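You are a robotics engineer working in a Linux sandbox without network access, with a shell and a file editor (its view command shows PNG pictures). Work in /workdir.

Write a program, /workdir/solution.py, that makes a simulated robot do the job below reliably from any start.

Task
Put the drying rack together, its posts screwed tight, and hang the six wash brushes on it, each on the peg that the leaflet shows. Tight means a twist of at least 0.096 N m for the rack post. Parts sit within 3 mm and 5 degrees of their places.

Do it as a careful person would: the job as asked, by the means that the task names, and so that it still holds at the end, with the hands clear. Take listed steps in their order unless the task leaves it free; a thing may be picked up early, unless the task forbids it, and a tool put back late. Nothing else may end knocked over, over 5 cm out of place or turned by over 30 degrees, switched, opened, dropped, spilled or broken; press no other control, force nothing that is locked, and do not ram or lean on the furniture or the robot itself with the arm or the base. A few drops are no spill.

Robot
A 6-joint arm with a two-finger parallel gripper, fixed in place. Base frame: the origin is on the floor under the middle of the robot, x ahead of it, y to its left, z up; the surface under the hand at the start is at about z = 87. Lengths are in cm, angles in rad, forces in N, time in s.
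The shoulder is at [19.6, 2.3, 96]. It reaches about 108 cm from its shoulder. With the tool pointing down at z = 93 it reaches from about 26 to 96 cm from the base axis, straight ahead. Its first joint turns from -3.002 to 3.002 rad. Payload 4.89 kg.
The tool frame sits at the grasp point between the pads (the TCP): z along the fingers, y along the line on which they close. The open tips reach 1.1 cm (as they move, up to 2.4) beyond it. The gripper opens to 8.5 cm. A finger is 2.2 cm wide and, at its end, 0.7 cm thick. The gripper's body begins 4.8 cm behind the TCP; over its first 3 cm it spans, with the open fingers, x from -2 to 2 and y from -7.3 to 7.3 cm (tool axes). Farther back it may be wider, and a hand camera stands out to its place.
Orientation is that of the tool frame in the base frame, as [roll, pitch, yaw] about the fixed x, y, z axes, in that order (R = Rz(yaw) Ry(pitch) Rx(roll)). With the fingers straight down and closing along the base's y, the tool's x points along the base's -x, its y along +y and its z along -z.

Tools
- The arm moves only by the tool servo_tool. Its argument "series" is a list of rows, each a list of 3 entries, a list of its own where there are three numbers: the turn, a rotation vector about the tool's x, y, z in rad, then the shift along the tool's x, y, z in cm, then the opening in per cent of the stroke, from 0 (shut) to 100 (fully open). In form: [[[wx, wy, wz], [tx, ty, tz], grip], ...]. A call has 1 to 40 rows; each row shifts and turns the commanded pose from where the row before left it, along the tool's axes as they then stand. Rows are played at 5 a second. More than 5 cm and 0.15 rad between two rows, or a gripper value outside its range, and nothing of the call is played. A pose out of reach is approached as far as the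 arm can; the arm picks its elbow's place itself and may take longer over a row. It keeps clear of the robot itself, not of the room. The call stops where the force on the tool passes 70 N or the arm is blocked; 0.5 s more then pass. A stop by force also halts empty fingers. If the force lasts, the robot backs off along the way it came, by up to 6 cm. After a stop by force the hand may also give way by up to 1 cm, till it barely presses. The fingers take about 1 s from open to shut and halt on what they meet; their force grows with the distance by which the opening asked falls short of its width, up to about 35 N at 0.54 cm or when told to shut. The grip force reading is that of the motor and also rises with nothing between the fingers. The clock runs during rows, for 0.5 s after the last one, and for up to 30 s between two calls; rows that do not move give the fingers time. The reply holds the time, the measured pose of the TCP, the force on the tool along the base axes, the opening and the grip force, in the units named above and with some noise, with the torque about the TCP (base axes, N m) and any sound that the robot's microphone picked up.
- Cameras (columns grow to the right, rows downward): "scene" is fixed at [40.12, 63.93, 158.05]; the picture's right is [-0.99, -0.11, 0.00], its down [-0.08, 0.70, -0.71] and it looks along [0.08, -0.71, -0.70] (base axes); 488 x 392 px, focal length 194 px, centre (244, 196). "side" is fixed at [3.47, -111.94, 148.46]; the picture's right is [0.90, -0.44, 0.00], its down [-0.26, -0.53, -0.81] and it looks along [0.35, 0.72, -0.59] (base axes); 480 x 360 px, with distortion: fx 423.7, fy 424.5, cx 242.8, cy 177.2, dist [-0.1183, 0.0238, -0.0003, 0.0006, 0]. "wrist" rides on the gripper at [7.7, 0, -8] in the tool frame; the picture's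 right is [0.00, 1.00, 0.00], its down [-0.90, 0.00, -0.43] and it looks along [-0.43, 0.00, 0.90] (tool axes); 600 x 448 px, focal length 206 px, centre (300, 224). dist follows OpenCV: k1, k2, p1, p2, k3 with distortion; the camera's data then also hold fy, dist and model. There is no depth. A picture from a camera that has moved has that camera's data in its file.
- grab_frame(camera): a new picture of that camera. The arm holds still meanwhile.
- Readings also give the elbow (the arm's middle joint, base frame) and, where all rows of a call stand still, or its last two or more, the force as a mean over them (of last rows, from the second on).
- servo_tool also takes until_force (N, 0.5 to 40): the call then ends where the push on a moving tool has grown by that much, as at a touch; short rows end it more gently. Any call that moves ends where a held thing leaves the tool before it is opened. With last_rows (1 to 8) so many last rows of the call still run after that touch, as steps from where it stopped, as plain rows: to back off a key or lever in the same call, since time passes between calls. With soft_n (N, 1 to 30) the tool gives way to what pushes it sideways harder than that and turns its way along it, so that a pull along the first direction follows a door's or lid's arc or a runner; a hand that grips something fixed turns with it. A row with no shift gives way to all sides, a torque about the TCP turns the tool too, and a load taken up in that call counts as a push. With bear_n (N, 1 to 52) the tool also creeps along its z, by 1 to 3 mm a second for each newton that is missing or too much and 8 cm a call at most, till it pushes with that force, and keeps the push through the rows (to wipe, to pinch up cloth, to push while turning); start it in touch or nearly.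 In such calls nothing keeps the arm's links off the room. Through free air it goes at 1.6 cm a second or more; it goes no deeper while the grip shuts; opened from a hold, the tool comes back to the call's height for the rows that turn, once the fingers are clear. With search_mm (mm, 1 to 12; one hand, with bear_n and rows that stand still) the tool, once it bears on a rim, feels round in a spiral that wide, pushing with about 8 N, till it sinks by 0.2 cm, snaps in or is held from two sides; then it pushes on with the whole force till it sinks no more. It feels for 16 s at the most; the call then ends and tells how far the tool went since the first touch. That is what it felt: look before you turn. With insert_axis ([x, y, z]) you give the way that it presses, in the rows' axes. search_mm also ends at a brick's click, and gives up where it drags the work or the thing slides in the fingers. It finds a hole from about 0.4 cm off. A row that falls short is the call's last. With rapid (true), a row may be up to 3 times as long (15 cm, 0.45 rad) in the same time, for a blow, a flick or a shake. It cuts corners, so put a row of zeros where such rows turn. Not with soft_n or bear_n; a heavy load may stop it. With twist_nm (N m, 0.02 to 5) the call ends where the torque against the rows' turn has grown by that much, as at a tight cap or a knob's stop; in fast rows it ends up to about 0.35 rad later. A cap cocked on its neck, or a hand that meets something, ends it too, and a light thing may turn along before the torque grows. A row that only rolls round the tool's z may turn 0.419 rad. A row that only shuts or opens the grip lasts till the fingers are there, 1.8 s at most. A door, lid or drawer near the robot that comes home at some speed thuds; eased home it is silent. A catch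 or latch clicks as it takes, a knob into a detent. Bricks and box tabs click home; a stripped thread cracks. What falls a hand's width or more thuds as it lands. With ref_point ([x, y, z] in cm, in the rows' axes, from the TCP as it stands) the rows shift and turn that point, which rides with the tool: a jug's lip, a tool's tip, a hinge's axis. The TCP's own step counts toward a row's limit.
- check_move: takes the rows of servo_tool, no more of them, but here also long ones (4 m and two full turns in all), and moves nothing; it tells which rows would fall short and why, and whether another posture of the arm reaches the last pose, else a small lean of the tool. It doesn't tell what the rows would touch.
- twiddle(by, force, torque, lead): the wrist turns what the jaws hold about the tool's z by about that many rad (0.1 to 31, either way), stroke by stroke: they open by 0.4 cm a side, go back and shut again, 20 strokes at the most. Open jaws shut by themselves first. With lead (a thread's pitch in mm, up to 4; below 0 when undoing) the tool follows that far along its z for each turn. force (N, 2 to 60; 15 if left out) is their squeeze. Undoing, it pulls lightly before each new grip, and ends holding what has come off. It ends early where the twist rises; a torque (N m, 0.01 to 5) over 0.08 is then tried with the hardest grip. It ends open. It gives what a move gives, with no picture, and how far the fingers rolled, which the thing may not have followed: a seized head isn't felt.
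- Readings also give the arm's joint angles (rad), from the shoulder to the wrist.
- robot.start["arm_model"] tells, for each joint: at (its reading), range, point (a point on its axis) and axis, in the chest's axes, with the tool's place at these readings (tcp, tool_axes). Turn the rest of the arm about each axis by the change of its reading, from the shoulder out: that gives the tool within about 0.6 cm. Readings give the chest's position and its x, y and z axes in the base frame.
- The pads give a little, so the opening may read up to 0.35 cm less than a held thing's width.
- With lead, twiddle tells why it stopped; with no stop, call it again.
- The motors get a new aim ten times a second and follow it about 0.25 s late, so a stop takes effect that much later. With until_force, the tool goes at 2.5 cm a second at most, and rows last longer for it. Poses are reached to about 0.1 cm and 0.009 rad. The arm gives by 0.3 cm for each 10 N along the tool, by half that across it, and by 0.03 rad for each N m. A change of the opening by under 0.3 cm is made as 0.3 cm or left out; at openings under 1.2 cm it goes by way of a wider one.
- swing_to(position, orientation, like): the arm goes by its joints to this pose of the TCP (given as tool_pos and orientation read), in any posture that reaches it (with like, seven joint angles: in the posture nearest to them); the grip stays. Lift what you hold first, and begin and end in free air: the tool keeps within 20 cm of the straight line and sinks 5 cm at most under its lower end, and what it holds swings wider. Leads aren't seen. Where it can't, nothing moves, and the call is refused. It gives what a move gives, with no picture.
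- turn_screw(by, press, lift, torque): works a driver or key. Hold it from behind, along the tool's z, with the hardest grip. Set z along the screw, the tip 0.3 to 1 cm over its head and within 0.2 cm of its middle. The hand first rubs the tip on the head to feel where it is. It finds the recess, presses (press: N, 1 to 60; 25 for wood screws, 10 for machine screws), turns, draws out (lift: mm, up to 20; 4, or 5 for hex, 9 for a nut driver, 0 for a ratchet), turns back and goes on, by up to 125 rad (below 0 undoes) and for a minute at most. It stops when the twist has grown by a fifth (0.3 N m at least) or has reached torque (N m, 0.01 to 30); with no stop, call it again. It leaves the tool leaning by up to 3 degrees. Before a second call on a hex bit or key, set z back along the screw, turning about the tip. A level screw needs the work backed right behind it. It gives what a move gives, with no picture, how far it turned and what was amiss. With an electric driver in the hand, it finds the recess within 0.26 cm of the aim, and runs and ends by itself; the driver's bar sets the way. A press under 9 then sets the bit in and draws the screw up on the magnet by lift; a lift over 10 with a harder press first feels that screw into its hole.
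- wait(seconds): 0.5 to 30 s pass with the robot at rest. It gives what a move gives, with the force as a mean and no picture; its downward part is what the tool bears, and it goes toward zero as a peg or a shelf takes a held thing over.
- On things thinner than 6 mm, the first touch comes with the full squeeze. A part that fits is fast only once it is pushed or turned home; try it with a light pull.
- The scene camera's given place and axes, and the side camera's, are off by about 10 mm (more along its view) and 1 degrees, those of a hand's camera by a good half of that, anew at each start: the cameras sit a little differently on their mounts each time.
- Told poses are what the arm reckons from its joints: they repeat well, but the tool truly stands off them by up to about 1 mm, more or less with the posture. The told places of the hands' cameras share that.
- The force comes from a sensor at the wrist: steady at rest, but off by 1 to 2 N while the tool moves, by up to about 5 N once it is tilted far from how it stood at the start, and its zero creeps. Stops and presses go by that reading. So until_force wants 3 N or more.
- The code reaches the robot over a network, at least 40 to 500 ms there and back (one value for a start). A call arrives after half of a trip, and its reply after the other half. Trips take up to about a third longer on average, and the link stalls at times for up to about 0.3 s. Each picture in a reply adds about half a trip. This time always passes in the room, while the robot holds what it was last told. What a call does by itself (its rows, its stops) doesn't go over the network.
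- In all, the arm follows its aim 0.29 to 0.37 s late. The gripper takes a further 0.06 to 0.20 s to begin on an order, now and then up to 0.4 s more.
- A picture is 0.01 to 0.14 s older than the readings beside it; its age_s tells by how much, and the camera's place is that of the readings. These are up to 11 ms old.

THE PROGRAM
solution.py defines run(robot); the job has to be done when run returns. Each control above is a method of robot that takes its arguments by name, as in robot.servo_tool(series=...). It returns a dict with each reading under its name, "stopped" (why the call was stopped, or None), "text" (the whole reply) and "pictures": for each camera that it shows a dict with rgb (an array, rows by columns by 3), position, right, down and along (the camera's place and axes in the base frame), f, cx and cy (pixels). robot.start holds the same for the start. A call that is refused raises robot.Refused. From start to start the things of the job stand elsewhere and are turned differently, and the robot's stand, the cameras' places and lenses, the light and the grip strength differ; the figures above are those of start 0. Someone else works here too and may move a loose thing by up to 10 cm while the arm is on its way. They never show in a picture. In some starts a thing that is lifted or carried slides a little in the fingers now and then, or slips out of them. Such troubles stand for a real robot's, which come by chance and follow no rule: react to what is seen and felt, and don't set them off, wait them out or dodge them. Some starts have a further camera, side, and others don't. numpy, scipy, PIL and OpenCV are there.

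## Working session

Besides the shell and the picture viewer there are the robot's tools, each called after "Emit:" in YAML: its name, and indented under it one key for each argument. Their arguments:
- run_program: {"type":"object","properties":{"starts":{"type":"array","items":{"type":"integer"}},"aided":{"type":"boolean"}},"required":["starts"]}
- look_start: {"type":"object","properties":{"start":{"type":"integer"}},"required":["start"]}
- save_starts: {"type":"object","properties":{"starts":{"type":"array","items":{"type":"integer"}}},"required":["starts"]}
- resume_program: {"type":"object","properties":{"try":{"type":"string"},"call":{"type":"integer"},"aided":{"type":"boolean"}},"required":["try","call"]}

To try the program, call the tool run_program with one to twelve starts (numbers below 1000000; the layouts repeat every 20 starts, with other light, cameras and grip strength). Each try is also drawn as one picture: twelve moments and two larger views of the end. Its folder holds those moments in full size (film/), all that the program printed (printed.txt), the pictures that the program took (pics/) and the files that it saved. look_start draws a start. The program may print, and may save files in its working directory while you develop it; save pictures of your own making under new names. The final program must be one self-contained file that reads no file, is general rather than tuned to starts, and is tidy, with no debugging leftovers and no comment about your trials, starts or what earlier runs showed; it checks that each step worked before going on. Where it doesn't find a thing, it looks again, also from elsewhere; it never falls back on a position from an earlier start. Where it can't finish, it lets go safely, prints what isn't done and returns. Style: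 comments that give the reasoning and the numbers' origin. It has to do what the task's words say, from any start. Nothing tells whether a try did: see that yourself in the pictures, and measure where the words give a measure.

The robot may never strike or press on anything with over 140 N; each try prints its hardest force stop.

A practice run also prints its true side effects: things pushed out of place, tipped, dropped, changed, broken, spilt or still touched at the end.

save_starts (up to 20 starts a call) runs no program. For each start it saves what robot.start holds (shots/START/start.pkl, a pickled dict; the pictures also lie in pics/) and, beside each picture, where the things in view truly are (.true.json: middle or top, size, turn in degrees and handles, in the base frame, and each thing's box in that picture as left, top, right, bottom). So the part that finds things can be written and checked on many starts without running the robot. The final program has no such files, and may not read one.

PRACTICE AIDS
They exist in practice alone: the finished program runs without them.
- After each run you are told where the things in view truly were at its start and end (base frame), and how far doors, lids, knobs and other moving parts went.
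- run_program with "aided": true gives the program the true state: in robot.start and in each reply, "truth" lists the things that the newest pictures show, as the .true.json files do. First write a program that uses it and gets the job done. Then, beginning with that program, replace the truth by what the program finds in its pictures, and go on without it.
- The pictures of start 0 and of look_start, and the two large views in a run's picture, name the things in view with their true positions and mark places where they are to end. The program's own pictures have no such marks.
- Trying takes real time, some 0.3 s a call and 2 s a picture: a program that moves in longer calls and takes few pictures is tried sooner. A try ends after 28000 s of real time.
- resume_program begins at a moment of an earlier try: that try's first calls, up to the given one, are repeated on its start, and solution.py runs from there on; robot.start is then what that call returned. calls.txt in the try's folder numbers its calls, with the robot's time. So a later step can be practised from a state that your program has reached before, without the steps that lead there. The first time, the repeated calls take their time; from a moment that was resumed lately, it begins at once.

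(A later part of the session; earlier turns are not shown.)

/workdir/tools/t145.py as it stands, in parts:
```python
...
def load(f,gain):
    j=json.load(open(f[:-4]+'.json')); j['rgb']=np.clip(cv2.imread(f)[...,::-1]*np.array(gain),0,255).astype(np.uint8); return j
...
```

Emit:
run_program:
  starts: [483,488,489,490,491,492,493,494,495,496,497,498]
  aided: false

```text
start 483: the program ran to its end; ended at 854 s after 268 calls; force stops 0; side effects: none; picture: runs/083_start483/film.png
truly, at the start (base frame, cm): drying rack base middle [47.2, -70.2, 88.6], turned -99.0 degrees; drip dish middle [35.9, -57.8, 87.8], turned -96.0 degrees; drip dish middle [35.7, -74.0, 87.8], turned -83.0 degrees; peg rail middle [27.8, -73.6, 87.8], turned -89.0 degrees; red wash brush middle [32.6, -40.4, 88.5], turned -89.0 degrees; yellow wash brush middle [32.7, -28.1, 88.5], turned -89.0 degrees; green wash brush middle [33.1, -48.6, 88.5], turned -89.0 degrees; blue wash brush middle [33.1, -32.2, 88.5], turned -89.0 degrees; white wash brush middle [33.5, -44.5, 88.5], turned -89.0 degrees; black wash brush middle [33.6, -36.3, 88.5], turned -89.0 degrees; rack post middle [45.3, -34.3, 97.6], turned -86.0 degrees; rack post middle [45.7, -40.7, 97.6], turned -86.0 degrees
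truly, at the end (base frame, cm): drying rack base middle [44.7, -64.9, 88.6], turned -100.0 degrees; drip dish middle [44.0, -59.0, 89.1], turned -100.0 degrees; drip dish middle [42.0, -70.3, 89.1], turned -100.0 degrees; peg rail middle [45.6, -65.1, 106.6], turned -100.0 degrees; red wash brush middle [46.0, -55.5, 99.6], turned -99.0 degrees; yellow wash brush middle [45.3, -59.3, 99.8], turned -100.0 degrees; green wash brush middle [44.8, -63.0, 100.0], turned -100.0 degrees; blue wash brush middle [44.1, -66.8, 100.2], turned -100.0 degrees; white wash brush middle [43.6, -70.6, 100.4], turned -100.0 degrees; black wash brush middle [42.9, -74.2, 100.6], turned -99.0 degrees; rack post middle [48.4, -57.9, 98.4], turned 84.0 degrees; rack post middle [45.9, -72.8, 98.4], turned 89.0 degrees; drying rack leaflet middle [66.0, -66.9, 100.3], turned -91.0 degrees; brush rest middle [33.8, -38.3, 87.6], turned -89.0 degrees; post holder middle [45.5, -37.5, 88.1], turned -86.0 degrees; lid middle [62.0, -34.0, 103.7], turned -180.0 degrees
truly, parts that move: art cupboard drawer slides from 0 (shut) to 445 (open) mm: 0 at the start, 0 to 0 on the way, 0 at the end
The rack is built, and the brushes hang on it.

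start 488: the program ran to its end; ended at 760 s after 268 calls; force stops 0; side effects: none; picture: runs/083_start488/film.png
truly, at the start (base frame, cm): drying rack base middle [49.8, -53.7, 88.6], turned -91.0 degrees; drip dish middle [38.0, -46.0, 87.8], turned -81.0 degrees; drip dish middle [37.2, -60.0, 87.8], turned -60.0 degrees; peg rail middle [26.8, -54.3, 87.8], turned -85.0 degrees; red wash brush middle [33.6, -28.1, 88.5], turned -87.0 degrees; yellow wash brush middle [33.1, -15.8, 88.5], turned -87.0 degrees; green wash brush middle [34.5, -36.2, 88.5], turned -87.0 degrees; blue wash brush middle [33.7, -19.8, 88.5], turned -87.0 degrees; white wash brush middle [34.6, -32.1, 88.5], turned -87.0 degrees; black wash brush middle [34.3, -23.9, 88.5], turned -87.0 degrees; rack post middle [46.8, -26.0, 97.6], turned -79.0 degrees; rack post middle [48.0, -32.2, 97.6], turned -79.0 degrees; brush rest middle [34.7, -25.9, 87.6], turned -87.0 degrees
truly, at the end (base frame, cm): drying rack base middle [49.9, -53.7, 88.6], turned -91.0 degrees; drip dish middle [48.3, -47.9, 89.1], turned -91.0 degrees; drip dish middle [48.1, -59.5, 89.1], turned -91.0 degrees; peg rail middle [50.8, -53.7, 106.6], turned -91.0 degrees; red wash brush middle [49.7, -44.2, 99.6], turned -91.0 degrees; yellow wash brush middle [49.6, -48.0, 99.8], turned -91.0 degrees; green wash brush middle [49.5, -51.8, 100.0], turned -91.0 degrees; blue wash brush middle [49.4, -55.7, 100.2], turned -91.0 degrees; white wash brush middle [49.4, -59.5, 100.4], turned -91.0 degrees; black wash brush middle [49.3, -63.2, 100.6], turned -91.0 degrees; rack post middle [52.6, -46.2, 98.4], turned 105.0 degrees; rack post middle [52.2, -61.4, 98.4], turned 108.0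 degrees; drying rack leaflet middle [66.5, -56.5, 100.3], turned -91.0 degrees; lid middle [62.0, -24.0, 103.7], turned -180.0 degrees; post holder middle [47.4, -29.1, 88.1], turned -79.0 degrees; brush rest middle [34.7, -25.9, 87.6], turned -87.0 degrees
truly, parts that move: art cupboard drawer slides from 0 (shut) to 445 (open) mm: 0 at the start, 0 to 0 on the way, 0 at the end
left dish: the fingers shut to 3.6 cm on the dish
The rack is built, and the brushes hang on it.

start 489: the program ran to its end; ended at 774 s after 276 calls; force stops 0; side effects: none; picture: runs/083_start489/film.png
truly, at the start (base frame, cm): drying rack base middle [35.3, -63.2, 88.6], turned -134.0 degrees; drip dish middle [34.9, -47.2, 87.8], turned -117.0 degrees; drip dish middle [24.7, -56.1, 87.8], turned -126.0 degrees; peg rail middle [21.4, -45.6, 87.8], turned -125.0 degrees; red wash brush middle [43.0, -30.0, 88.5], turned -134.0 degrees; yellow wash brush middle [51.6, -21.3, 88.5], turned -134.0 degrees; green wash brush middle [37.6, -36.2, 88.5], turned -134.0 degrees; blue wash brush middle [49.1, -24.5, 88.5], turned -134.0 degrees; white wash brush middle [40.7, -33.5, 88.5], turned -134.0 degrees; black wash brush middle [46.5, -27.7, 88.5], turned -134.0 degrees; rack post middle [51.1, -44.6, 97.6], turned -105.0 degrees; rack post middle [49.4, -50.8, 97.6], turned -105.0 degrees; brush rest middle [45.3, -29.4, 87.6], turned -134.0 degrees; lid middle [69.3, -46.7, 103.7], turned 135.0 degrees; glass storage jar middle [69.3, -46.7, 95.2], turned 135.0 degrees
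truly, at the end (base frame, cm): drying rack base middle [35.4, -63.2, 88.6], turned -134.0 degrees; drip dish middle [38.2, -57.8, 89.1], turned -134.0 degrees; drip dish middle [30.1, -66.1, 89.1], turned -134.0 degrees; peg rail middle [36.0, -63.8, 106.6], turned -134.0 degrees; red wash brush middle [41.7, -56.1, 99.6], turned -134.0 degrees; yellow wash brush middle [39.0, -58.9, 99.8], turned -134.0 degrees; green wash brush middle [36.4, -61.6, 100.0], turned -135.0 degrees; blue wash brush middle [33.8, -64.3, 100.2], turned -134.0 degrees; white wash brush middle [31.1, -67.1, 100.4], turned -134.0 degrees; black wash brush middle [28.6, -69.7, 100.7], turned -135.0 degrees; rack post middle [42.5, -59.5, 98.4], turned 32.0 degrees; rack post middle [31.9, -70.4, 98.4], turned 34.0 degrees; drying rack leaflet middle [48.9, -73.9, 100.3], turned -134.0 degrees; post holder middle [50.3, -47.7, 88.1], turned -105.0 degrees; dropper middle [15.6, -69.3, 87.7], turned 155.0 degrees; lid middle [69.3, -46.7, 103.7], turned 135.0 degrees
truly, parts that move: art cupboard drawer slides from 0 (shut) to 445 (open) mm: 0 at the start, 0 to 0 on the way, 0 at the end
right dish: it slipped out of the fingers
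The rack is built, and the brushes hang on it.

start 490: the program ran to its end; ended at 818 s after 269 calls; force stops 0; side effects: none; picture: runs/083_start490/film.png
truly, at the start (base frame, cm): drying rack base middle [78.5, -29.7, 88.6], turned -92.0 degrees; drip dish middle [65.8, -17.3, 87.8], turned -89.0 degrees; drip dish middle [66.3, -36.5, 87.8], turned 86.0 degrees; peg rail middle [57.9, -29.9, 87.8], turned -85.0 degrees; red wash brush middle [63.0, 1.4, 88.5], turned -88.0 degrees; yellow wash brush middle [62.8, 13.7, 88.5], turned -88.0 degrees; green wash brush middle [63.7, -6.8, 88.5], turned -88.0 degrees; blue wash brush middle [63.4, 9.6, 88.5], turned -88.0 degrees; white wash brush middle [64.0, -2.7, 88.5], turned -88.0 degrees; black wash brush middle [63.9, 5.5, 88.5], turned -88.0 degrees; rack post middle [80.2, 5.5, 97.6], turned -122.0 degrees; rack post middle [76.9, 0.1, 97.6], turned -122.0 degrees; brush rest middle [64.2, 3.5, 87.6], turned -88.0 degrees; post holder middle [78.5, 2.8, 88.1], turned -122.0 degrees
truly, at the end (base frame, cm): drying rack base middle [78.5, -29.6, 88.6], turned -92.0 degrees; drip dish middle [77.0, -23.8, 89.1], turned -92.0 degrees; drip dish middle [76.6, -35.4, 89.1], turned 88.0 degrees; peg rail middle [79.4, -29.7, 106.6], turned -92.0 degrees; red wash brush middle [78.1, -20.1, 99.7], turned -90.0 degrees; yellow wash brush middle [78.2, -24.0, 99.9], turned -92.0 degrees; green wash brush middle [78.0, -27.8, 100.1], turned -93.0 degrees; blue wash brush middle [78.0, -31.5, 100.3], turned -91.0 degrees; white wash brush middle [77.8, -35.3, 100.5], turned -92.0 degrees; black wash brush middle [77.5, -39.1, 100.7], turned -93.0 degrees; rack post middle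 [81.3, -22.1, 98.4], turned 60.0 degrees; rack post middle [80.7, -37.3, 98.4], turned 58.0 degrees; drying rack leaflet middle [96.0, -24.3, 100.3], turned -88.0 degrees; dropper middle [70.0, -48.0, 87.7], turned -160.0 degrees; lid middle [92.0, 6.0, 103.7], turned 180.0 degrees; post holder middle [78.5, 2.8, 88.1], turned -122.0 degrees
truly, parts that move: art cupboard drawer slides from 0 (shut) to 445 (open) mm: 0 at the start, 0 to 0 on the way, 0 at the end
The rack is built, and the brushes hang on it.

start 491: the program ran to its end; ended at 1568 s after 617 calls; force stops 0; side effects: br pegs tipped; dropper was pushed out of place; picture: runs/083_start491/film.png
truly, at the start (base frame, cm): drying rack base middle [78.8, -24.4, 88.6], turned 97.0 degrees; drip dish middle [67.7, -20.5, 87.8], turned -87.0 degrees; drip dish middle [67.6, -36.3, 87.8], turned -90.0 degrees; peg rail middle [57.9, -25.9, 87.8], turned -100.0 degrees; red wash brush middle [60.5, 0.9, 88.5], turned -84.0 degrees; yellow wash brush middle [59.5, 13.2, 88.5], turned -84.0 degrees; green wash brush middle [61.7, -7.2, 88.5], turned -84.0 degrees; blue wash brush middle [60.3, 9.1, 88.5], turned -84.0 degrees; white wash brush middle [61.7, -3.1, 88.5], turned -84.0 degrees; black wash brush middle [61.1, 5.1, 88.5], turned -84.0 degrees; rack post middle [76.3, 3.3, 97.6], turned -94.0 degrees; rack post middle [75.9, -3.1, 97.6], turned -94.0 degrees; brush rest middle [61.5, 3.1, 87.6], turned -84.0 degrees; post holder middle [76.1, 0.1, 88.1], turned -94.0 degrees
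truly, at the end (base frame, cm): drying rack base middle [72.6, -23.6, 88.6], turned 147.0 degrees; drip dish middle [68.7, -19.1, 89.1], turned -33.0 degrees; drip dish middle [78.5, -25.3, 89.1], turned 147.0 degrees; peg rail middle [54.3, -24.2, 87.8], turned -113.0 degrees; red wash brush middle [60.5, 0.9, 88.5], turned -84.0 degrees; yellow wash brush middle [59.5, 13.2, 88.5], turned -84.0 degrees; green wash brush middle [61.7, -7.2, 88.5], turned -84.0 degrees; blue wash brush middle [60.3, 9.1, 88.5], turned -84.0 degrees; white wash brush middle [61.7, -3.1, 88.5], turned -84.0 degrees; black wash brush middle [61.1, 5.1, 88.5], turned -84.0 degrees; rack post middle [89.5, 0.2, 88.7], turned -105.0 degrees; rack post middle [64.9, -21.6, 98.4], turned -36.0 degrees; brush rest middle [61.5, 3.1, 87.6], turned -84.0 degrees; post holder middle [79.5, -0.5, 89.7], turned -100.0 degrees; art cupboard drawer middle [72.7, -20.0, 73.9], slid to 0.0 (shut 0.0, open 44.5); drying rack leaflet middle [97.3, -26.5, 100.3], turned -90.0 degrees
truly, parts that move: art cupboard drawer slides from 0 (shut) to 445 (open) mm: 0 at the start, 0 to 0 on the way, 0 at the end
turn the base: it slipped out of the fingers
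turn the base: the base is not where it was put
turn the base: the base is not where it was put
turn the base: the base is not where it was put
turn the base: the base is not where it was put
turn the base: it slipped out of the fingers
turn the base: it slipped out of the fingers
left dish: the base is not where it was
left dish: the dish is not seen in its place
right post: the post stands on its stud, and has to be taken from above
right post: the post is not seen in its place
right post: it slipped out of the fingers
right post: the base is not where it was
right post: the base is nowhere to be seen
turn the base: the fingers met something 1.5 cm before the base
turn the base: the fingers met something 1.5 cm before the base
turn the base: the fingers met something 1.6 cm before the base
turn the base: the fingers met something 1.5 cm before the base
turn the base: the fingers met something 1.5 cm before the base
turn the base: the fingers met something 1.5 cm before the base
turn the base: the fingers met something 1.6 cm before the base
turn the base: the fingers met something 1.5 cm before the base
turn the base: the fingers met something 1.5 cm before the base
turn the base: the fingers met something 1.5 cm before the base
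turn the base: the fingers met something 1.6 cm before the base
turn the base: the fingers met something 1.5 cm before the base
turn the base: the fingers met something 1.6 cm before the base
turn the base: the fingers met something 1.5 cm before the base
turn the base: the fingers met something 1.5 cm before the base
turn the base: the fingers met something 1.5 cm before the base
turn the base: the fingers met something 1.5 cm before the base
turn the base: the fingers met something 1.5 cm before the base
turn the base: the fingers met something 1.5 cm before the base
turn the base: the fingers met something 1.5 cm before the base
Not in place: dish, dish, post, post, rail, red brush, yellow brush, green brush, blue brush, white brush, black brush.

start 492: the program ran to its end; ended at 803 s after 278 calls; force stops 0; side effects: none; picture: runs/083_start492/film.png
truly, at the start (base frame, cm): drying rack base middle [38.0, -68.4, 88.6], turned -137.0 degrees; drip dish middle [36.2, -53.5, 87.8], turned 28.0 degrees; drip dish middle [24.1, -65.8, 87.8], turned -129.0 degrees; peg rail middle [24.3, -48.7, 87.8], turned 56.0 degrees; red wash brush middle [46.8, -35.9, 88.5], turned -127.0 degrees; yellow wash brush middle [54.4, -26.2, 88.5], turned -127.0 degrees; green wash brush middle [42.2, -42.7, 88.5], turned -127.0 degrees; blue wash brush middle [52.2, -29.7, 88.5], turned -127.0 degrees; white wash brush middle [45.0, -39.7, 88.5], turned -127.0 degrees; black wash brush middle [50.1, -33.3, 88.5], turned -127.0 degrees; rack post middle [56.7, -46.0, 97.6], turned -109.0 degrees; rack post middle [54.6, -52.0, 97.6], turned -109.0 degrees; brush rest middle [49.0, -35.0, 87.6], turned -127.0 degrees; post holder middle [55.6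, -49.0, 88.1], turned -109.0 degrees; lid middle [69.3, -53.7, 103.7], turned 135.0 degrees; glass storage jar middle [69.3, -53.7, 95.2], turned 135.0 degrees
truly, at the end (base frame, cm): drying rack base middle [38.0, -68.4, 88.6], turned -137.0 degrees; drip dish middle [41.0, -63.2, 89.1], turned 43.0 degrees; drip dish middle [32.6, -71.1, 89.1], turned -137.0 degrees; peg rail middle [38.6, -69.1, 106.6], turned -137.0 degrees; red wash brush middle [44.6, -61.7, 99.7], turned -136.0 degrees; yellow wash brush middle [41.9, -64.2, 99.9], turned -138.0 degrees; green wash brush middle [39.0, -66.9, 100.1], turned -137.0 degrees; blue wash brush middle [36.2, -69.4, 100.3], turned -136.0 degrees; white wash brush middle [33.5, -72.0, 100.5], turned -137.0 degrees; black wash brush middle [30.6, -74.4, 100.7], turned -137.0 degrees; rack post middle [45.2, -65.1, 98.4], turned 30.0 degrees; rack post middle [34.1, -75.4, 98.4], turned 29.0 degrees; drying rack leaflet middle [50.0, -80.4, 100.3], turned -135.0 degrees; post holder middle [55.6, -49.0, 88.1], turned -109.0 degrees; lid middle [69.3, -53.7, 103.7], turned 135.0 degrees; dropper middle [15.6, -76.4, 87.7], turned 155.0 degrees
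truly, parts that move: art cupboard drawer slides from 0 (shut) to 445 (open) mm: 0 at the start, 0 to 0 on the way, 0 at the end
yellow brush: it slipped out of the fingers
The rack is built, and the brushes hang on it.

start 493: the program ran to its end; ended at 787 s after 263 calls; force stops 0; side effects: none; picture: runs/083_start493/film.png
truly, at the start (base frame, cm): drying rack base middle [47.8, -51.3, 88.6], turned -91.0 degrees; drip dish middle [37.1, -49.8, 87.8], turned -111.0 degrees; drip dish middle [37.9, -64.9, 87.8], turned -86.0 degrees; peg rail middle [26.9, -55.7, 87.8], turned 81.0 degrees; red wash brush middle [33.8, -27.1, 88.5], turned -91.0 degrees; yellow wash brush middle [34.3, -14.8, 88.5], turned -91.0 degrees; green wash brush middle [34.0, -35.3, 88.5], turned -91.0 degrees; blue wash brush middle [34.6, -19.0, 88.5], turned -91.0 degrees; white wash brush middle [34.5, -31.3, 88.5], turned -91.0 degrees; black wash brush middle [34.9, -23.1, 88.5], turned -91.0 degrees; rack post middle [48.8, -25.0, 97.6], turned -86.0 degrees; rack post middle [49.3, -31.4, 97.6], turned -86.0 degrees; lid middle [62.0, -24.0, 103.7], turned -180.0 degrees; glass storage jar middle [62.0, -24.0, 95.2], turned -180.0 degrees; post holder middle [49.0, -28.2, 88.1], turned -86.0 degrees; brush rest middle [35.0, -25.1, 87.6], turned -91.0 degrees
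truly, at the end (base frame, cm): drying rack base middle [47.8, -51.3, 88.6], turned -91.0 degrees; drip dish middle [46.2, -45.5, 89.1], turned -92.0 degrees; drip dish middle [46.0, -57.0, 89.1], turned -91.0 degrees; peg rail middle [48.7, -51.3, 106.6], turned -91.0 degrees; red wash brush middle [47.6, -41.8, 99.6], turned -92.0 degrees; yellow wash brush middle [47.5, -45.6, 99.8], turned -91.0 degrees; green wash brush middle [47.5, -49.4, 100.0], turned -91.0 degrees; blue wash brush middle [47.3, -53.3, 100.2], turned -91.0 degrees; white wash brush middle [47.2, -57.1, 100.4], turned -92.0 degrees; black wash brush middle [47.0, -60.9, 100.6], turned -92.0 degrees; rack post middle [50.5, -43.7, 98.4], turned 98.0 degrees; rack post middle [50.1, -58.9, 98.4], turned 99.0 degrees; drying rack leaflet middle [65.2, -57.0, 100.3], turned -90.0 degrees; lid middle [62.0, -24.0, 103.7], turned -180.0 degrees; post holder middle [49.0, -28.2, 88.1], turned -86.0 degrees; brush rest middle [35.0, -25.1, 87.6], turned -91.0 degrees
truly, parts that move: art cupboard drawer slides from 0 (shut) to 445 (open) mm: 0 at the start, 0 to 0 on the way, 0 at the end
right dish: the dish is not where it was
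The rack is built, and the brushes hang on it.

start 494: the program ran to its end; ended at 790 s after 259 calls; force stops 0; side effects: none; picture: runs/083_start494/film.png
truly, at the start (base frame, cm): drying rack base middle [47.6, -65.2, 88.6], turned -85.0 degrees; drip dish middle [35.9, -55.6, 87.8], turned -91.0 degrees; drip dish middle [37.2, -68.4, 87.8], turned -90.0 degrees; peg rail middle [28.0, -63.4, 87.8], turned -91.0 degrees; red wash brush middle [31.5, -35.2, 88.5], turned -100.0 degrees; yellow wash brush middle [33.9, -23.2, 88.5], turned -100.0 degrees; green wash brush middle [30.4, -43.4, 88.5], turned -100.0 degrees; blue wash brush middle [33.5, -27.3, 88.5], turned -100.0 degrees; white wash brush middle [31.5, -39.4, 88.5], turned -100.0 degrees; black wash brush middle [33.2, -31.4, 88.5], turned -100.0 degrees; rack post middle [45.0, -37.0, 97.6], turned -90.0 degrees; rack post middle [45.1, -43.4, 97.6], turned -90.0 degrees; brush rest middle [33.0, -33.4, 87.6], turned -100.0 degrees; post holder middle [45.0, -40.2, 88.1], turned -90.0 degrees; lid middle [62.0, -29.0, 103.7], turned -180.0 degrees; glass storage jar middle [62.0, -29.0, 95.2], turned -180.0 degrees
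truly, at the end (base frame, cm): drying rack base middle [46.2, -63.6, 88.6], turned -86.0 degrees; drip dish middle [44.1, -58.0, 89.1], turned -86.0 degrees; drip dish middle [44.9, -69.5, 89.1], turned -85.0 degrees; peg rail middle [47.1, -63.5, 106.6], turned -86.0 degrees; red wash brush middle [45.0, -54.1, 99.6], turned -85.0 degrees; yellow wash brush middle [45.4, -57.9, 99.8], turned -85.0 degrees; green wash brush middle [45.7, -61.7, 100.0], turned -86.0 degrees; blue wash brush middle [46.1, -65.6, 100.2], turned -85.0 degrees; white wash brush middle [46.3, -69.3, 100.4], turned -85.0 degrees; black wash brush middle [46.5, -73.0, 100.6], turned -86.0 degrees; rack post middle [48.1, -55.8, 98.4], turned 100.0 degrees; rack post middle [49.3, -71.0, 98.4], turned 98.0 degrees; drying rack leaflet middle [67.1, -61.6, 100.3], turned -90.0 degrees; dropper middle [40.0, -83.0, 87.7], turned -160.0 degrees; post holder middle [45.0, -40.2, 88.1], turned -90.0 degrees; brush rest middle [33.0, -33.4, 87.6], turned -100.0 degrees
truly, parts that move: art cupboard drawer slides from 0 (shut) to 445 (open) mm: 0 at the start, 0 to 0 on the way, 0 at the end
The rack is built, and the brushes hang on it.

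start 495: the program ran to its end; ended at 805 s after 307 calls; force stops 0; side effects: none; picture: runs/083_start495/film.png
truly, at the start (base frame, cm): drying rack base middle [43.4, -63.8, 88.6], turned -77.0 degrees; drip dish middle [29.1, -56.2, 87.8], turned -92.0 degrees; drip dish middle [31.8, -69.3, 87.8], turned -86.0 degrees; peg rail middle [21.6, -60.4, 87.8], turned -92.0 degrees; red wash brush middle [24.7, -32.9, 88.5], turned -90.0 degrees; yellow wash brush middle [24.9, -20.6, 88.5], turned -90.0 degrees; green wash brush middle [25.1, -41.1, 88.5], turned -90.0 degrees; blue wash brush middle [25.3, -24.7, 88.5], turned -90.0 degrees; white wash brush middle [25.5, -37.0, 88.5], turned -90.0 degrees; black wash brush middle [25.7, -28.8, 88.5], turned -90.0 degrees; rack post middle [42.6, -36.9, 97.6], turned -61.0 degrees; rack post middle [45.7, -42.6, 97.6], turned -61.0 degrees; brush rest middle [25.9, -30.8, 87.6], turned -90.0 degrees
truly, at the end (base frame, cm): drying rack base middle [43.5, -63.8, 88.6], turned -78.0 degrees; drip dish middle [40.6, -58.5, 89.1], turned -78.0 degrees; drip dish middle [43.1, -69.8, 89.1], turned -78.0 degrees; peg rail middle [44.4, -63.6, 106.6], turned -78.0 degrees; red wash brush middle [41.0, -54.6, 99.7], turned -79.0 degrees; yellow wash brush middle [41.7, -58.3, 99.9], turned -81.0 degrees; green wash brush middle [42.6, -62.0, 100.1], turned -77.0 degrees; blue wash brush middle [43.4, -65.7, 100.3], turned -77.0 degrees; white wash brush middle [44.3, -69.4, 100.5], turned -77.0 degrees; black wash brush middle [44.9, -73.1, 100.7], turned -77.0 degrees; rack post middle [44.3, -55.8, 98.4], turned 131.0 degrees; rack post middle [47.6, -70.7, 98.4], turned 133.0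 degrees; drying rack leaflet middle [62.2, -61.5, 100.3], turned -90.0 degrees; dropper middle [35.0, -83.0, 87.7], turned -160.0 degrees; post holder middle [44.1, -39.7, 88.1], turned -61.0 degrees; lid middle [57.0, -29.0, 103.7], turned 180.0 degrees
truly, parts that move: art cupboard drawer slides from 0 (shut) to 445 (open) mm: 0 at the start, 0 to 0 on the way, 0 at the end
left dish: it slipped out of the fingers
yellow brush: it slipped out of the fingers
green brush: it slipped out of the fingers
The rack is built, and the brushes hang on it.

start 496: the program ran to its end; ended at 892 s after 324 calls; force stops 0; side effects: none; picture: runs/083_start496/film.png
truly, at the start (base frame, cm): drying rack base middle [58.7, -69.8, 88.6], turned 98.0 degrees; drip dish middle [47.4, -56.9, 87.8], turned -102.0 degrees; drip dish middle [47.6, -73.2, 87.8], turned -80.0 degrees; peg rail middle [37.7, -69.2, 87.8], turned -81.0 degrees; red wash brush middle [41.1, -38.8, 88.5], turned -94.0 degrees; yellow wash brush middle [42.1, -26.5, 88.5], turned -94.0 degrees; green wash brush middle [41.0, -47.0, 88.5], turned -94.0 degrees; blue wash brush middle [42.2, -30.7, 88.5], turned -94.0 degrees; white wash brush middle [41.6, -42.9, 88.5], turned -94.0 degrees; black wash brush middle [42.4, -34.8, 88.5], turned -94.0 degrees; rack post middle [56.2, -41.7, 97.6], turned -95.0 degrees; rack post middle [55.6, -48.1, 97.6], turned -95.0 degrees; lid middle [72.0, -34.0, 103.7], turned -180.0 degrees; glass storage jar middle [72.0, -34.0, 95.2], turned -180.0 degrees; brush rest middle [42.4, -36.8, 87.6], turned -94.0 degrees; post holder middle [55.9, -44.9, 88.1], turned -95.0 degrees
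truly, at the end (base frame, cm): drying rack base middle [47.3, -62.4, 88.6], turned -83.0 degrees; drip dish middle [44.9, -56.9, 89.1], turned 97.0 degrees; drip dish middle [46.3, -68.3, 89.1], turned -83.0 degrees; peg rail middle [48.2, -62.2, 106.6], turned -83.0 degrees; red wash brush middle [45.7, -53.0, 99.6], turned -83.0 degrees; yellow wash brush middle [46.0, -56.8, 99.8], turned -83.0 degrees; green wash brush middle [46.5, -60.5, 100.0], turned -82.0 degrees; blue wash brush middle [47.3, -64.2, 100.2], turned -82.0 degrees; white wash brush middle [47.6, -68.0, 100.4], turned -81.0 degrees; black wash brush middle [48.1, -71.9, 100.6], turned -82.0 degrees; rack post middle [48.8, -54.5, 98.4], turned 99.0 degrees; rack post middle [50.8, -69.6, 98.4], turned 92.0 degrees; post holder middle [55.9, -44.9, 88.1], turned -95.0 degrees; brush rest middle [42.4, -36.8, 87.6], turned -94.0 degrees; dropper middle [50.0, -88.0, 87.7], turned -160.0 degrees; drying rack leaflet middle [77.0, -66.9, 100.3], turned -90.0 degrees
truly, parts that move: art cupboard drawer slides from 0 (shut) to 445 (open) mm: 0 at the start, 0 to 0 on the way, 0 at the end
The rack is built, and the brushes hang on it.

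start 497: the program ran to its end; ended at 951 s after 361 calls; force stops 0; side effects: none; picture: runs/083_start497/film.png
truly, at the start (base frame, cm): drying rack base middle [27.0, -67.8, 88.6], turned -144.0 degrees; drip dish middle [27.0, -51.7, 87.8], turned -129.0 degrees; drip dish middle [14.3, -63.9, 87.8], turned -136.0 degrees; peg rail middle [15.1, -50.1, 87.8], turned -140.0 degrees; red wash brush middle [38.8, -36.7, 88.5], turned -133.0 degrees; yellow wash brush middle [47.3, -27.8, 88.5], turned -133.0 degrees; green wash brush middle [33.5, -43.0, 88.5], turned -133.0 degrees; blue wash brush middle [44.8, -31.0, 88.5], turned -133.0 degrees; white wash brush middle [36.6, -40.2, 88.5], turned -133.0 degrees; black wash brush middle [42.3, -34.3, 88.5], turned -133.0 degrees; rack post middle [47.9, -46.6, 97.6], turned -122.0 degrees; rack post middle [44.5, -52.0, 97.6], turned -122.0 degrees; saucer middle [-9.9, -91.9, 88.0], turned 135.0 degrees; dropper middle [8.5, -76.4, 87.7], turned 155.0 degrees; saucer middle [-21.9, -103.9, 88.0], turned 135.0 degrees
truly, at the end (base frame, cm): drying rack base middle [26.8, -68.0, 88.6], turned -144.0 degrees; drip dish middle [30.4, -63.2, 89.1], turned -144.0 degrees; drip dish middle [21.1, -70.0, 89.1], turned -144.0 degrees; peg rail middle [27.3, -68.7, 106.6], turned -144.0 degrees; red wash brush middle [34.4, -62.3, 99.6], turned -144.0 degrees; yellow wash brush middle [31.3, -64.6, 99.8], turned -144.0 degrees; green wash brush middle [28.1, -66.6, 100.0], turned -144.0 degrees; blue wash brush middle [25.0, -68.8, 100.2], turned -144.0 degrees; white wash brush middle [22.1, -71.3, 100.4], turned -144.0 degrees; black wash brush middle [18.7, -73.3, 100.6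], turned -146.0 degrees; rack post middle [34.4, -65.5, 98.4], turned 8.0 degrees; rack post middle [22.1, -74.5, 98.4], turned 8.0 degrees; drying rack leaflet middle [43.7, -78.4, 100.3], turned -134.0 degrees; dropper middle [8.5, -76.4, 87.7], turned 155.0 degrees; post holder middle [46.2, -49.3, 88.1], turned -122.0 degrees; lid middle [62.2, -53.7, 103.7], turned 135.0 degrees
truly, parts that move: art cupboard drawer slides from 0 (shut) to 445 (open) mm: 0 at the start, 0 to 0 on the way, 0 at the end
black brush: the black brush has to be taken another way
black brush: the black brush has to be taken another way
black brush: the black brush has to be taken another way
black brush: the black brush is not where it was
The rack is built, and the brushes hang on it.

start 498: the program ran to its end; ended at 738 s after 281 calls; force stops 0; side effects: none; picture: runs/083_start498/film.png
truly, at the start (base frame, cm): drying rack base middle [48.5, -58.5, 88.6], turned -87.0 degrees; drip dish middle [39.3, -50.5, 87.8], turned -91.0 degrees; drip dish middle [37.5, -63.7, 87.8], turned -90.0 degrees; peg rail middle [27.1, -54.9, 87.8], turned -76.0 degrees; red wash brush middle [35.4, -30.1, 88.5], turned -92.0 degrees; yellow wash brush middle [36.0, -17.8, 88.5], turned -92.0 degrees; green wash brush middle [35.5, -38.3, 88.5], turned -92.0 degrees; blue wash brush middle [36.2, -21.9, 88.5], turned -92.0 degrees; white wash brush middle [36.0, -34.2, 88.5], turned -92.0 degrees; black wash brush middle [36.5, -26.0, 88.5], turned -92.0 degrees; rack post middle [50.6, -28.2, 97.6], turned -106.0 degrees; rack post middle [48.9, -34.3, 97.6], turned -106.0 degrees; brush rest middle [36.6, -28.1, 87.6], turned -92.0 degrees
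truly, at the end (base frame, cm): drying rack base middle [48.5, -58.4, 88.6], turned -87.0 degrees; drip dish middle [46.5, -52.7, 89.1], turned -87.0 degrees; drip dish middle [47.2, -64.4, 89.1], turned -87.0 degrees; peg rail middle [49.4, -58.4, 106.6], turned -87.0 degrees; red wash brush middle [47.5, -49.0, 99.6], turned -86.0 degrees; yellow wash brush middle [47.9, -52.8, 99.8], turned -87.0 degrees; green wash brush middle [48.0, -56.5, 100.0], turned -87.0 degrees; blue wash brush middle [48.3, -60.3, 100.2], turned -87.0 degrees; white wash brush middle [48.6, -64.1, 100.4], turned -87.0 degrees; black wash brush middle [48.5, -68.0, 100.6], turned -87.0 degrees; rack post middle [50.6, -50.7, 98.4], turned 79.0 degrees; rack post middle [51.4, -65.9, 98.4], turned 83.0 degrees; drying rack leaflet middle [65.8, -57.1, 100.3], turned -90.0 degrees; dropper middle [40.0, -78.0, 87.7], turned -160.0 degrees; post holder middle [49.7, -31.2, 88.1], turned -106.0 degrees; brush rest middle [36.6, -28.1, 87.6], turned -92.0 degrees
truly, parts that move: art cupboard drawer slides from 0 (shut) to 445 (open) mm: 0 at the start, 0 to 0 on the way, 0 at the end
rail: the fingers shut to 0.0 cm on the rail
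The rack is built, and the brushes hang on it.
```

View /workdir/runs/083_start491/film.png

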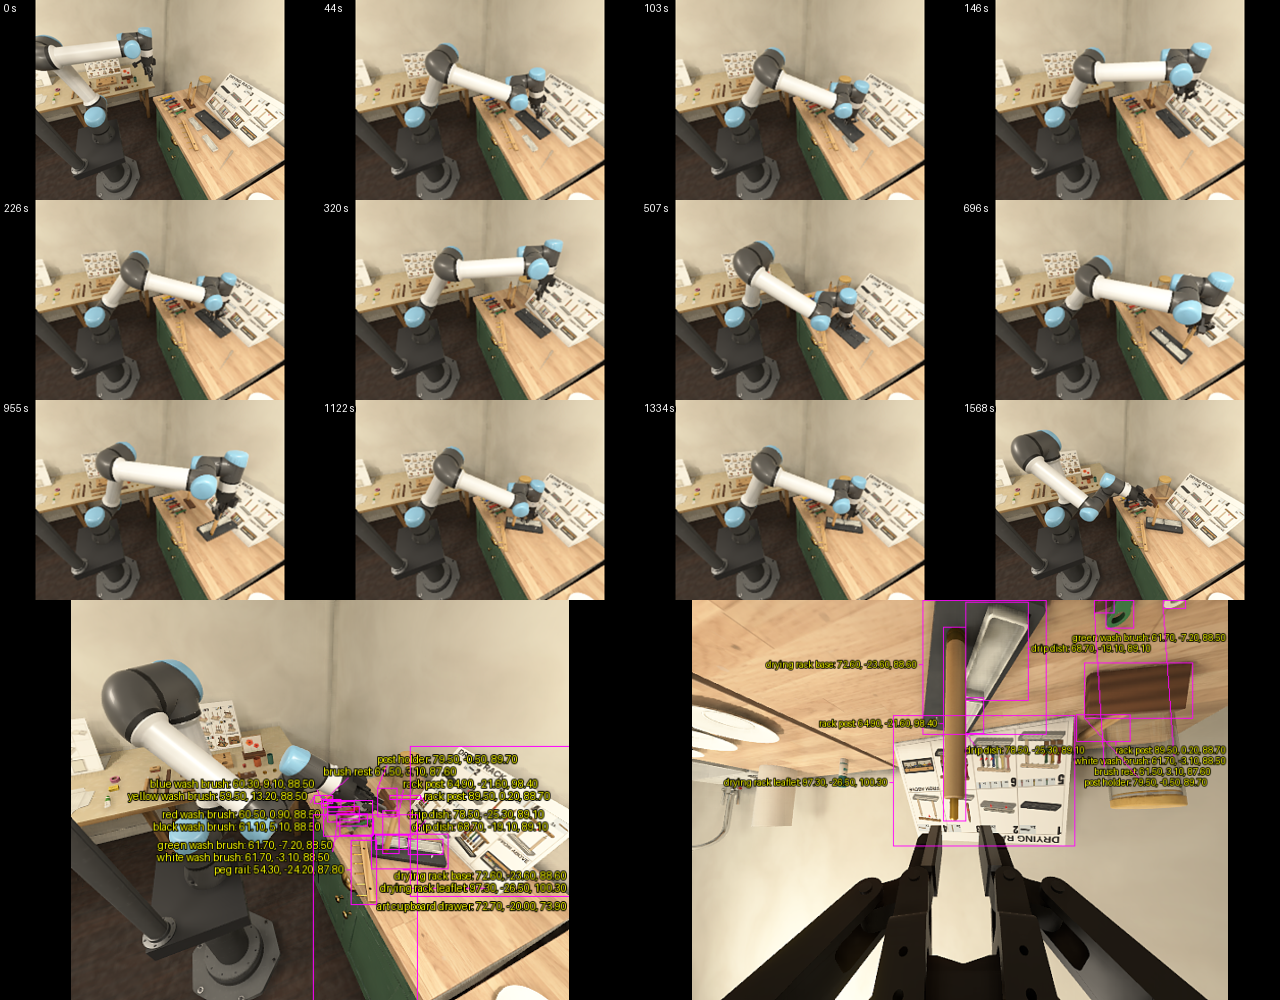

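```bash
cd /workdir && python3 - <<'EOF'
import glob,json,cv2,numpy as np
run='runs/083_start491'
fs=sorted(glob.glob(run+'/pics/*_wrist.png'))[1:]
calls=[l.split() for l in open(run+'/calls.txt') if l.split() and l.split()[0].isdigit()]
g=[c for c in calls if c[-1]=='grab_frame']
print(len(fs),len(g))
s=''
for f,c in list(zip(fs,g))[:110]:
    j=json.load(open(f[:-4]+'.json'))
    s+='%s #%s %ss %s | '%(f[-13:-10],c[0],c[1],np.round(j['position']).astype(int).tolist())
print(s)
EOF
cat tools/sheet.py; cat tools/mkresume.py; cat src/z_res.py | head -80
```

```text
222 222
002 #2 1.8s [45, 11, 123] | 005 #4 6.2s [44, -13, 123] | 007 #6 9.7s [71, -23, 120] | 010 #8 13.6s [74, -31, 120] | 013 #10 20.1s [79, -20, 120] | 016 #12 26.3s [73, -22, 116] | 018 #14 30.9s [76, -21, 106] | 021 #16 36.2s [74, -27, 106] | 023 #18 39.9s [77, -22, 106] | 026 #20 44.0s [68, -22, 107] | 034 #26 56.9s [61, -25, 126] | 036 #28 59.8s [60, -1, 126] | 039 #30 62.8s [66, -2, 126] | 043 #33 93.1s [72, -25, 103] | 049 #38 100.0s [72, -25, 101] | 052 #40 103.4s [65, -26, 102] | 054 #42 105.6s [66, -26, 102] | 057 #44 110.0s [68, -21, 103] | 059 #46 112.2s [70, -23, 103] | 062 #48 116.7s [72, -24, 104] | 064 #50 118.8s [72, -26, 105] | 067 #52 123.2s [69, -26, 105] | 069 #54 126.4s [67, -26, 105] | 072 #56 130.8s [72, -25, 104] | 079 #61 146.0s [70, -29, 120] | 081 #63 150.0s [74, -16, 120] | 084 #65 154.2s [70, -28, 110] | 086 #67 158.1s [74, -15, 110] | 089 #69 171.2s [70, -24, 104] | 094 #74 177.7s [70, -24, 101] | 097 #76 180.9s [63, -26, 101] | 099 #78 183.1s [63, -26, 101] | 101 #80 186.3s [70, -26, 101] | 108 #86 195.2s [75, -23, 108] | 110 #88 197.9s [70, -29, 120] | 113 #90 201.9s [74, -16, 120] | 115 #92 207.8s [70, -29, 110] | 117 #94 211.8s [74, -16, 110] | 120 #96 226.6s [85, -23, 104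] | 125 #101 232.9s [85, -24, 101] | 127 #103 236.2s [78, -25, 101] | 129 #105 238.2s [78, -25, 102] | 132 #107 241.3s [84, -24, 102] | 138 #113 253.9s [75, -23, 108] | 141 #115 256.6s [70, -29, 120] | 143 #117 260.6s [74, -16, 120] | 145 #119 264.7s [70, -29, 110] | 148 #121 268.6s [74, -16, 110] | 150 #123 281.2s [70, -25, 105] | 156 #128 287.5s [70, -26, 101] | 158 #130 290.7s [63, -26, 101] | 160 #132 292.8s [62, -27, 101] | 162 #134 295.1s [60, -27, 99] | 164 #136 297.2s [60, -27, 98] | 167 #138 300.4s [66, -26, 97] | 169 #140 302.5s [65, -26, 95] | 175 #146 313.1s [75, -23, 108] | 177 #148 315.8s [70, -29, 120] | 180 #150 319.7s [74, -16, 120] | 182 #152 323.9s [70, -29, 110] | 184 #154 327.8s [74, -16, 110] | 187 #156 341.4s [85, -24, 104] | 192 #161 347.7s [85, -24, 101] | 194 #163 349.7s [85, -24, 102] | 196 #165 353.0s [76, -25, 103] | 198 #167 355.2s [74, -25, 104] | 200 #169 357.2s [72, -25, 104] | 203 #171 360.4s [79, -24, 106] | 209 #177 375.6s [75, -23, 108] | 211 #179 378.3s [70, -29, 120] | 214 #181 382.3s [74, -16, 120] | 216 #183 386.4s [70, -29, 110] | 218 #185 390.4s [74, -16, 110] | 221 #187 403.3s [69, -26, 103] | 226 #192 410.1s [70, -26, 101] | 231 #197 417.8s [65, -29, 120] | 233 #199 421.8s [70, -16, 120] | 236 #201 426.0s [67, -28, 110] | 238 #203 429.9s [71, -16, 110] | 240 #205 443.7s [78, -23, 105] | 246 #210 450.3s [82, -22, 101] | 248 #212 452.4s [81, -22, 102] | 250 #214 456.5s [77, -24, 102] | 252 #216 458.7s [76, -24, 103] | 254 #218 460.8s [74, -25, 104] | 256 #220 462.9s [73, -25, 104] | 258 #222 464.9s [72, -25, 105] | 260 #224 466.9s [71, -25, 106] | 262 #226 469.4s [71, -28, 108] | 267 #230 480.3s [62, -31, 120] | 269 #232 484.2s [67, -18, 120] | 271 #234 490.5s [61, -32, 109] | 273 #236 494.5s [66, -19, 109] | 276 #238 507.4s [58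, -31, 101] | 281 #243 514.4s [61, -30, 101] | 283 #245 517.1s [63, -27, 101] | 285 #247 519.0s [63, -27, 101] | 287 #249 521.0s [63, -27, 101] | 289 #251 523.0s [63, -27, 101] | 291 #253 527.2s [58, -38, 101] | 298 #259 537.7s [63, -34, 108] | 301 #262 545.0s [82, -15, 103] | 306 #267 552.3s [82, -15, 100] | 308 #269 557.0s [58, -24, 101] | 310 #271 559.1s [62, -23, 101] | 312 #273 563.5s [58, -39, 120] | 315 #275 567.5s [65, -27, 120] | 317 #277 571.6s [58, -39, 109] | 319 #279 575.5s [65, -27, 109] | 321 #281 579.6s [58, -24, 101] | 
import sys,glob,json
from PIL import Image, ImageDraw
run=glob.glob('/workdir/runs/%s*'%sys.argv[1])[0]; a,b=int(sys.argv[2]),int(sys.argv[3])
fs=sorted(glob.glob(run+'/pics/*_wrist.png'))
num=lambda f:int(f.split('/')[-1][:3])
sel=[f for f in fs if a<=num(f)<=b]
W=4
im=Image.new('RGB',(400*W,299*((len(sel)+W-1)//W)))
for i,f in enumerate(sel):
    t=Image.open(f).resize((400,299)); d=ImageDraw.Draw(t); j=json.load(open(f[:-4]+'.json'))
    d.text((4,4),'%d %s'%(num(f),[round(v,1) for v in j['position']]),fill=(255,255,0))
    im.paste(t,(400*(i%W),299*(i//W)))
im.save(sys.argv[4]); print([num(f) for f in fs])
"""mkresume.py RUN CALL body.py : writes src/z_res.py, which restores the job's state as of that call"""
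import sys,glob,pickle,base64
run=glob.glob('/workdir/runs/%s*'%sys.argv[1])[0]; call=int(sys.argv[2])
G=pickle.load(open(run+'/log.pkl','rb'))
after=[g for g in G if g['call']>call]; g=after[0] if after else G[-1]
first=[h for h in G if all(s[0] is not None for s in h['state'])][0]
keep={k:g[k] for k in ('told','mount','doubt_px','desk','fixtures','state')}; keep['first']=first['state']
keep={k:pickle.loads(pickle.dumps(v)) for k,v in keep.items()}
def plain(v):
    import numpy as np
    if isinstance(v,np.ndarray): return {'a':v.round(6).tolist()}
    if isinstance(v,(list,tuple)): return [plain(x) for x in v]
    if isinstance(v,np.bool_): return bool(v)
    return v
open('/workdir/src/z_res.py','w').write('''

def _un(v):
    return np.array(v['a']) if isinstance(v, dict) else [_un(x) for x in v] if isinstance(v, list) else v
_S = {k: _un(v) for k, v in %r.items()}
def _restore(job):
    job.lens = Lens(_S['told']); job.lens.mount = _S['mount']; job.lens.doubt_px = _S['doubt_px']
    job.desk = _S['desk']; job.fixtures = [tuple(b) for b in _S['fixtures']]
    for t, (T, lost, seat) in zip(job.things, _S['first']):
        if t in job.brushes: job.settle(t, T)
        t.T = T
    for twins in (job.dishes, job.posts): twins.sort(key=lambda t: t.middle @ job.desk[:3, 0])
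    for t, (T, lost, seat) in zip(job.things, _S['state']):
        t.T, t.lost, t.seat = T, lost, seat; t.tight = t in job.posts and seat is not None
'''%{k:plain(v) for k,v in keep.items()})


def _un(v):
    return np.array(v['a']) if isinstance(v, dict) else [_un(x) for x in v] if isinstance(v, list) else v
_S = {k: _un(v) for k, v in {'told': {'a': [[-0.000622, -0.902293, -0.431123, 7.771625], [1.0, -0.000399, -0.000607, 0.017602], [0.000376, -0.431123, 0.902293, -8.01052], [0.0, 0.0, 0.0, 1.0]]}, 'mount': {'a': [[0.003699, -0.904436, -0.426594, 8.108469], [0.999967, 0.006459, -0.005024, -0.082346], [0.007299, -0.426561, 0.904429, -8.611113], [0.0, 0.0, 0.0, 1.0]]}, 'doubt_px': 4, 'desk': {'a': [[0.13782, 0.990457, 0.0, 58.653768], [-0.990457, 0.13782, 0.0, -69.857534], [0.0, 0.0, 1.0, 87.120397], [0.0, 0.0, 0.0, 1.0]]}, 'fixtures': [[{'a': [[0.13782, 0.990457, 0.0, 62.615597], [-0.990457, 0.13782, 0.0, -69.306254], [0.0, 0.0, 1.0, 62.120397], [0.0, 0.0, 0.0, 1.0]]}, {'a': [200.0, 36.0, 25.0]}], [{'a': [[0.13782, 0.990457, 0.0, 102.233888], [-0.990457, 0.13782, 0.0, -63.79345], [0.0, 0.0, 1.0, 137.120397], [0.0, 0.0, 0.0, 1.0]]}, {'a': [200.0, 16.0, 50.0]}], [{'a': [[0.13782, 0.596072, -0.791014, 83.235953], [-0.990457, 0.082942, -0.110068, -66.436973], [0.0, 0.798636, 0.601815, 95.477686], [0.0, 0.0, 0.0, 1.0]]}, {'a': [27.0, 18.0, 10.0]}], [{'a': [[0.13782, 0.990457, 0.0, 71.324311], [-0.990457, 0.13782, 0.0, -29.22352], [0.0, 0.0, 1.0, 96.220397], [0.0, 0.0, 0.0, 1.0]]}, {'a': [16.5, 11.850185, 9.1]}]], 'state': [[{'a': [[0.127357, 0.991857, 0.0, 47.673043], [-0.991857, 0.127357, 0.0, -63.623599], [0.0, -0.0, 1.0, 87.120397], [0.0, 0.0, 0.0, 1.0]]}, False, None], [{'a': [[1.0, -0.00049, 0.0, 56.060229], [0.00049, 1.0, 0.0, -41.788916], [-0.0, -0.0, 1.0, 88.320397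], [0.0, 0.0, 0.0, 1.0]]}, False, None], [{'a': [[-0.600974, -0.799261, 0.003323, 52.340938], [0.799263, -0.60098, -0.001239, -62.562941], [0.002987, 0.001911, 0.999994, 92.790045], [0.0, 0.0, 0.0, 1.0]]}, True, None], [{'a': [[0.084022, -0.996464, 0.0, 55.767522], [0.996464, 0.084022, 0.0, -44.972972], [-0.0, -0.0, 1.0, 87.120397], [0.0, 0.0, 0.0, 1.0]]}, False, None], [{'a': [[0.127357, 0.991857, 0.0, 45.248216], [-0.991857, 0.127357, 0.0, -58.087336], [0.0, -0.0, 1.0, 88.420397], [0.0, 0.0, 0.0, 1.0]]}, False, {'a': [[1.0, 0.0, 0.0, -5.8], [0.0, 1.0, 0.0, -1.7], [0.0, 0.0, 1.0, 1.3], [0.0, 0.0, 0.0, 1.0]]}], [{'a': [[0.127357, 0.991857, 0.0, 46.725557], [-0.991857, 0.127357, 0.0, -69.592876], [0.0, -0.0, 1.0, 88.420397], [0.0, 0.0, 0.0, 1.0]]}, False, {'a': [[1.0, 0.0, 0.0, 5.8], [0.0, 1.0, 0.0, -1.7], [0.0, 0.0, 1.0, 1.3], [0.0, 0.0, 0.0, 1.0]]}], [{'a': [[0.154618, 0.987974, -0.0, 39.14239], [-0.987974, 0.154618, 0.0, -69.104778], [0.0, 0.0, 1.0, 87.120397], [0.0, 0.0, 0.0, 1.0]]}, False, None], [{'a': [[0.997798, 0.066327, 0.0, 47.644195], [-0.066327, 0.997798, 0.0, -39.344403], [-0.0, -0.0, 1.0, 88.670397], [0.0, 0.0, 0.0, 1.0]]}, False, None], [{'a': [[0.998035, 0.06266, 0.0, 48.438432], [-0.06266, 0.998035, 0.0, -27.069413], [-0.0, -0.0, 1.0, 88.670397], [0.0, 0.0, 0.0, 1.0]]}, False, None], [{'a': [[0.997971, 0.06367, -0.0, 47.102882], [-0.06367, 0.997971, -0.0, -47.516387], [0.0, 0.0, 1.0, 88.670397], [0.0, 0.0, 0.0, 1.0]]}, False, None], [{'a': [[0.997881, 0.065069, -0.0, 48.185826], [-0.065069, 0.997881, 0.0, -31.153722], [0.0, -0.0, 1.0, 88.670397], [0.0, 0.0, 0.0, 1.0]]}, False, None], [{'a': [[0.997949, 0.064007, -0.0, 47.387081], [-0.064007, 0.997949, -0.0, -43.428453], [0.0, 0.0, 1.0, 88.670397], [0.0, 0.0, 0.0, 1.0]]}, False, None], [{'a': [[0.997684,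 0.068023, 0.0, 47.907865], [-0.068023, 0.997684, 0.0, -35.259306], [-0.0, -0.0, 1.0, 88.670397], [0.0, 0.0, 0.0, 1.0]]}, False, None]], 'first': [[{'a': [[-0.13782, -0.990457, 0.0, 58.653768], [0.990457, -0.13782, 0.0, -69.857534], [0.0, 0.0, 1.0, 87.120397], [0.0, 0.0, 0.0, 1.0]]}, False, None], [{'a': [[1.0, -0.00049, 0.0, 56.060229], [0.00049, 1.0, 0.0, -41.788916], [-0.0, -0.0, 1.0, 88.320397], [0.0, 0.0, 0.0, 1.0]]}, False, None], [{'a': [[1.0, 0.000599, 0.0, 55.513216], [-0.000599, 1.0, 0.0, -48.146802], [-0.0, -0.0, 1.0, 88.320397], [0.0, 0.0, 0.0, 1.0]]}, False, None], [{'a': [[0.084022, -0.996464, 0.0, 55.767522], [0.996464, 0.084022, 0.0, -44.972972], [-0.0, -0.0, 1.0, 87.120397], [0.0, 0.0, 0.0, 1.0]]}, False, None], [{'a': [[0.205055, -0.978751, 0.0, 47.292366], [0.978751, 0.205055, 0.0, -56.985629], [-0.0, 0.0, 1.0, 87.120397], [0.0, 0.0, 0.0, 1.0]]}, False, None], [{'a': [[-0.174971, -0.984574, 0.0, 47.592641], [0.984574, -0.174971, -0.0, -73.377229], [0.0, 0.0, 1.0, 87.120397], [0.0, 0.0, 0.0, 1.0]]}, False, None], [{'a': [[0.154618, 0.987974, -0.0, 39.14239], [-0.987974, 0.154618, 0.0, -69.104778], [0.0, 0.0, 1.0, 87.120397], [0.0, 0.0, 0.0, 1.0]]}, False, None], [{'a': [[0.997798, 0.066327, 0.0, 47.644195], [-0.066327, 0.997798, 0.0, -39.344403], [-0.0, -0.0, 1.0, 88.670397], [0.0, 0.0, 0.0, 1.0]]}, False, None], [{'a': [[0.998035, 0.06266, 0.0, 48.438432], [-0.06266, 0.998035, 0.0, -27.069413], [-0.0, -0.0, 1.0, 88.670397], [0.0, 0.0, 0.0, 1.0]]}, False, None], [{'a': [[0.997971, 0.06367, -0.0, 47.102882], [-0.06367, 0.997971, -0.0, -47.516387], [0.0, 0.0, 1.0, 88.670397], [0.0, 0.0, 0.0, 1.0]]}, False, None], [{'a': [[0.997881, 0.065069, -0.0, 48.185826], [-0.065069, 0.997881, 0.0, -31.153722], [0.0, -0.0, 1.0, 88.670397], [0.0, 0.0, 0.0, 1.0]]}, False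, None], [{'a': [[0.997949, 0.064007, -0.0, 47.387081], [-0.064007, 0.997949, -0.0, -43.428453], [0.0, 0.0, 1.0, 88.670397], [0.0, 0.0, 0.0, 1.0]]}, False, None], [{'a': [[0.997684, 0.068023, 0.0, 47.907865], [-0.068023, 0.997684, 0.0, -35.259306], [-0.0, -0.0, 1.0, 88.670397], [0.0, 0.0, 0.0, 1.0]]}, False, None]]}.items()}
def _restore(job):
    job.lens = Lens(_S['told']); job.lens.mount = _S['mount']; job.lens.doubt_px = _S['doubt_px']
    job.desk = _S['desk']; job.fixtures = [tuple(b) for b in _S['fixtures']]
    for t, (T, lost, seat) in zip(job.things, _S['first']):
        if t in job.brushes: job.settle(t, T)
        t.T = T
    for twins in (job.dishes, job.posts): twins.sort(key=lambda t: t.middle @ job.desk[:3, 0])
    for t, (T, lost, seat) in zip(job.things, _S['state']):
        t.T, t.lost, t.seat = T, lost, seat; t.tight = t in job.posts and seat is not None
```

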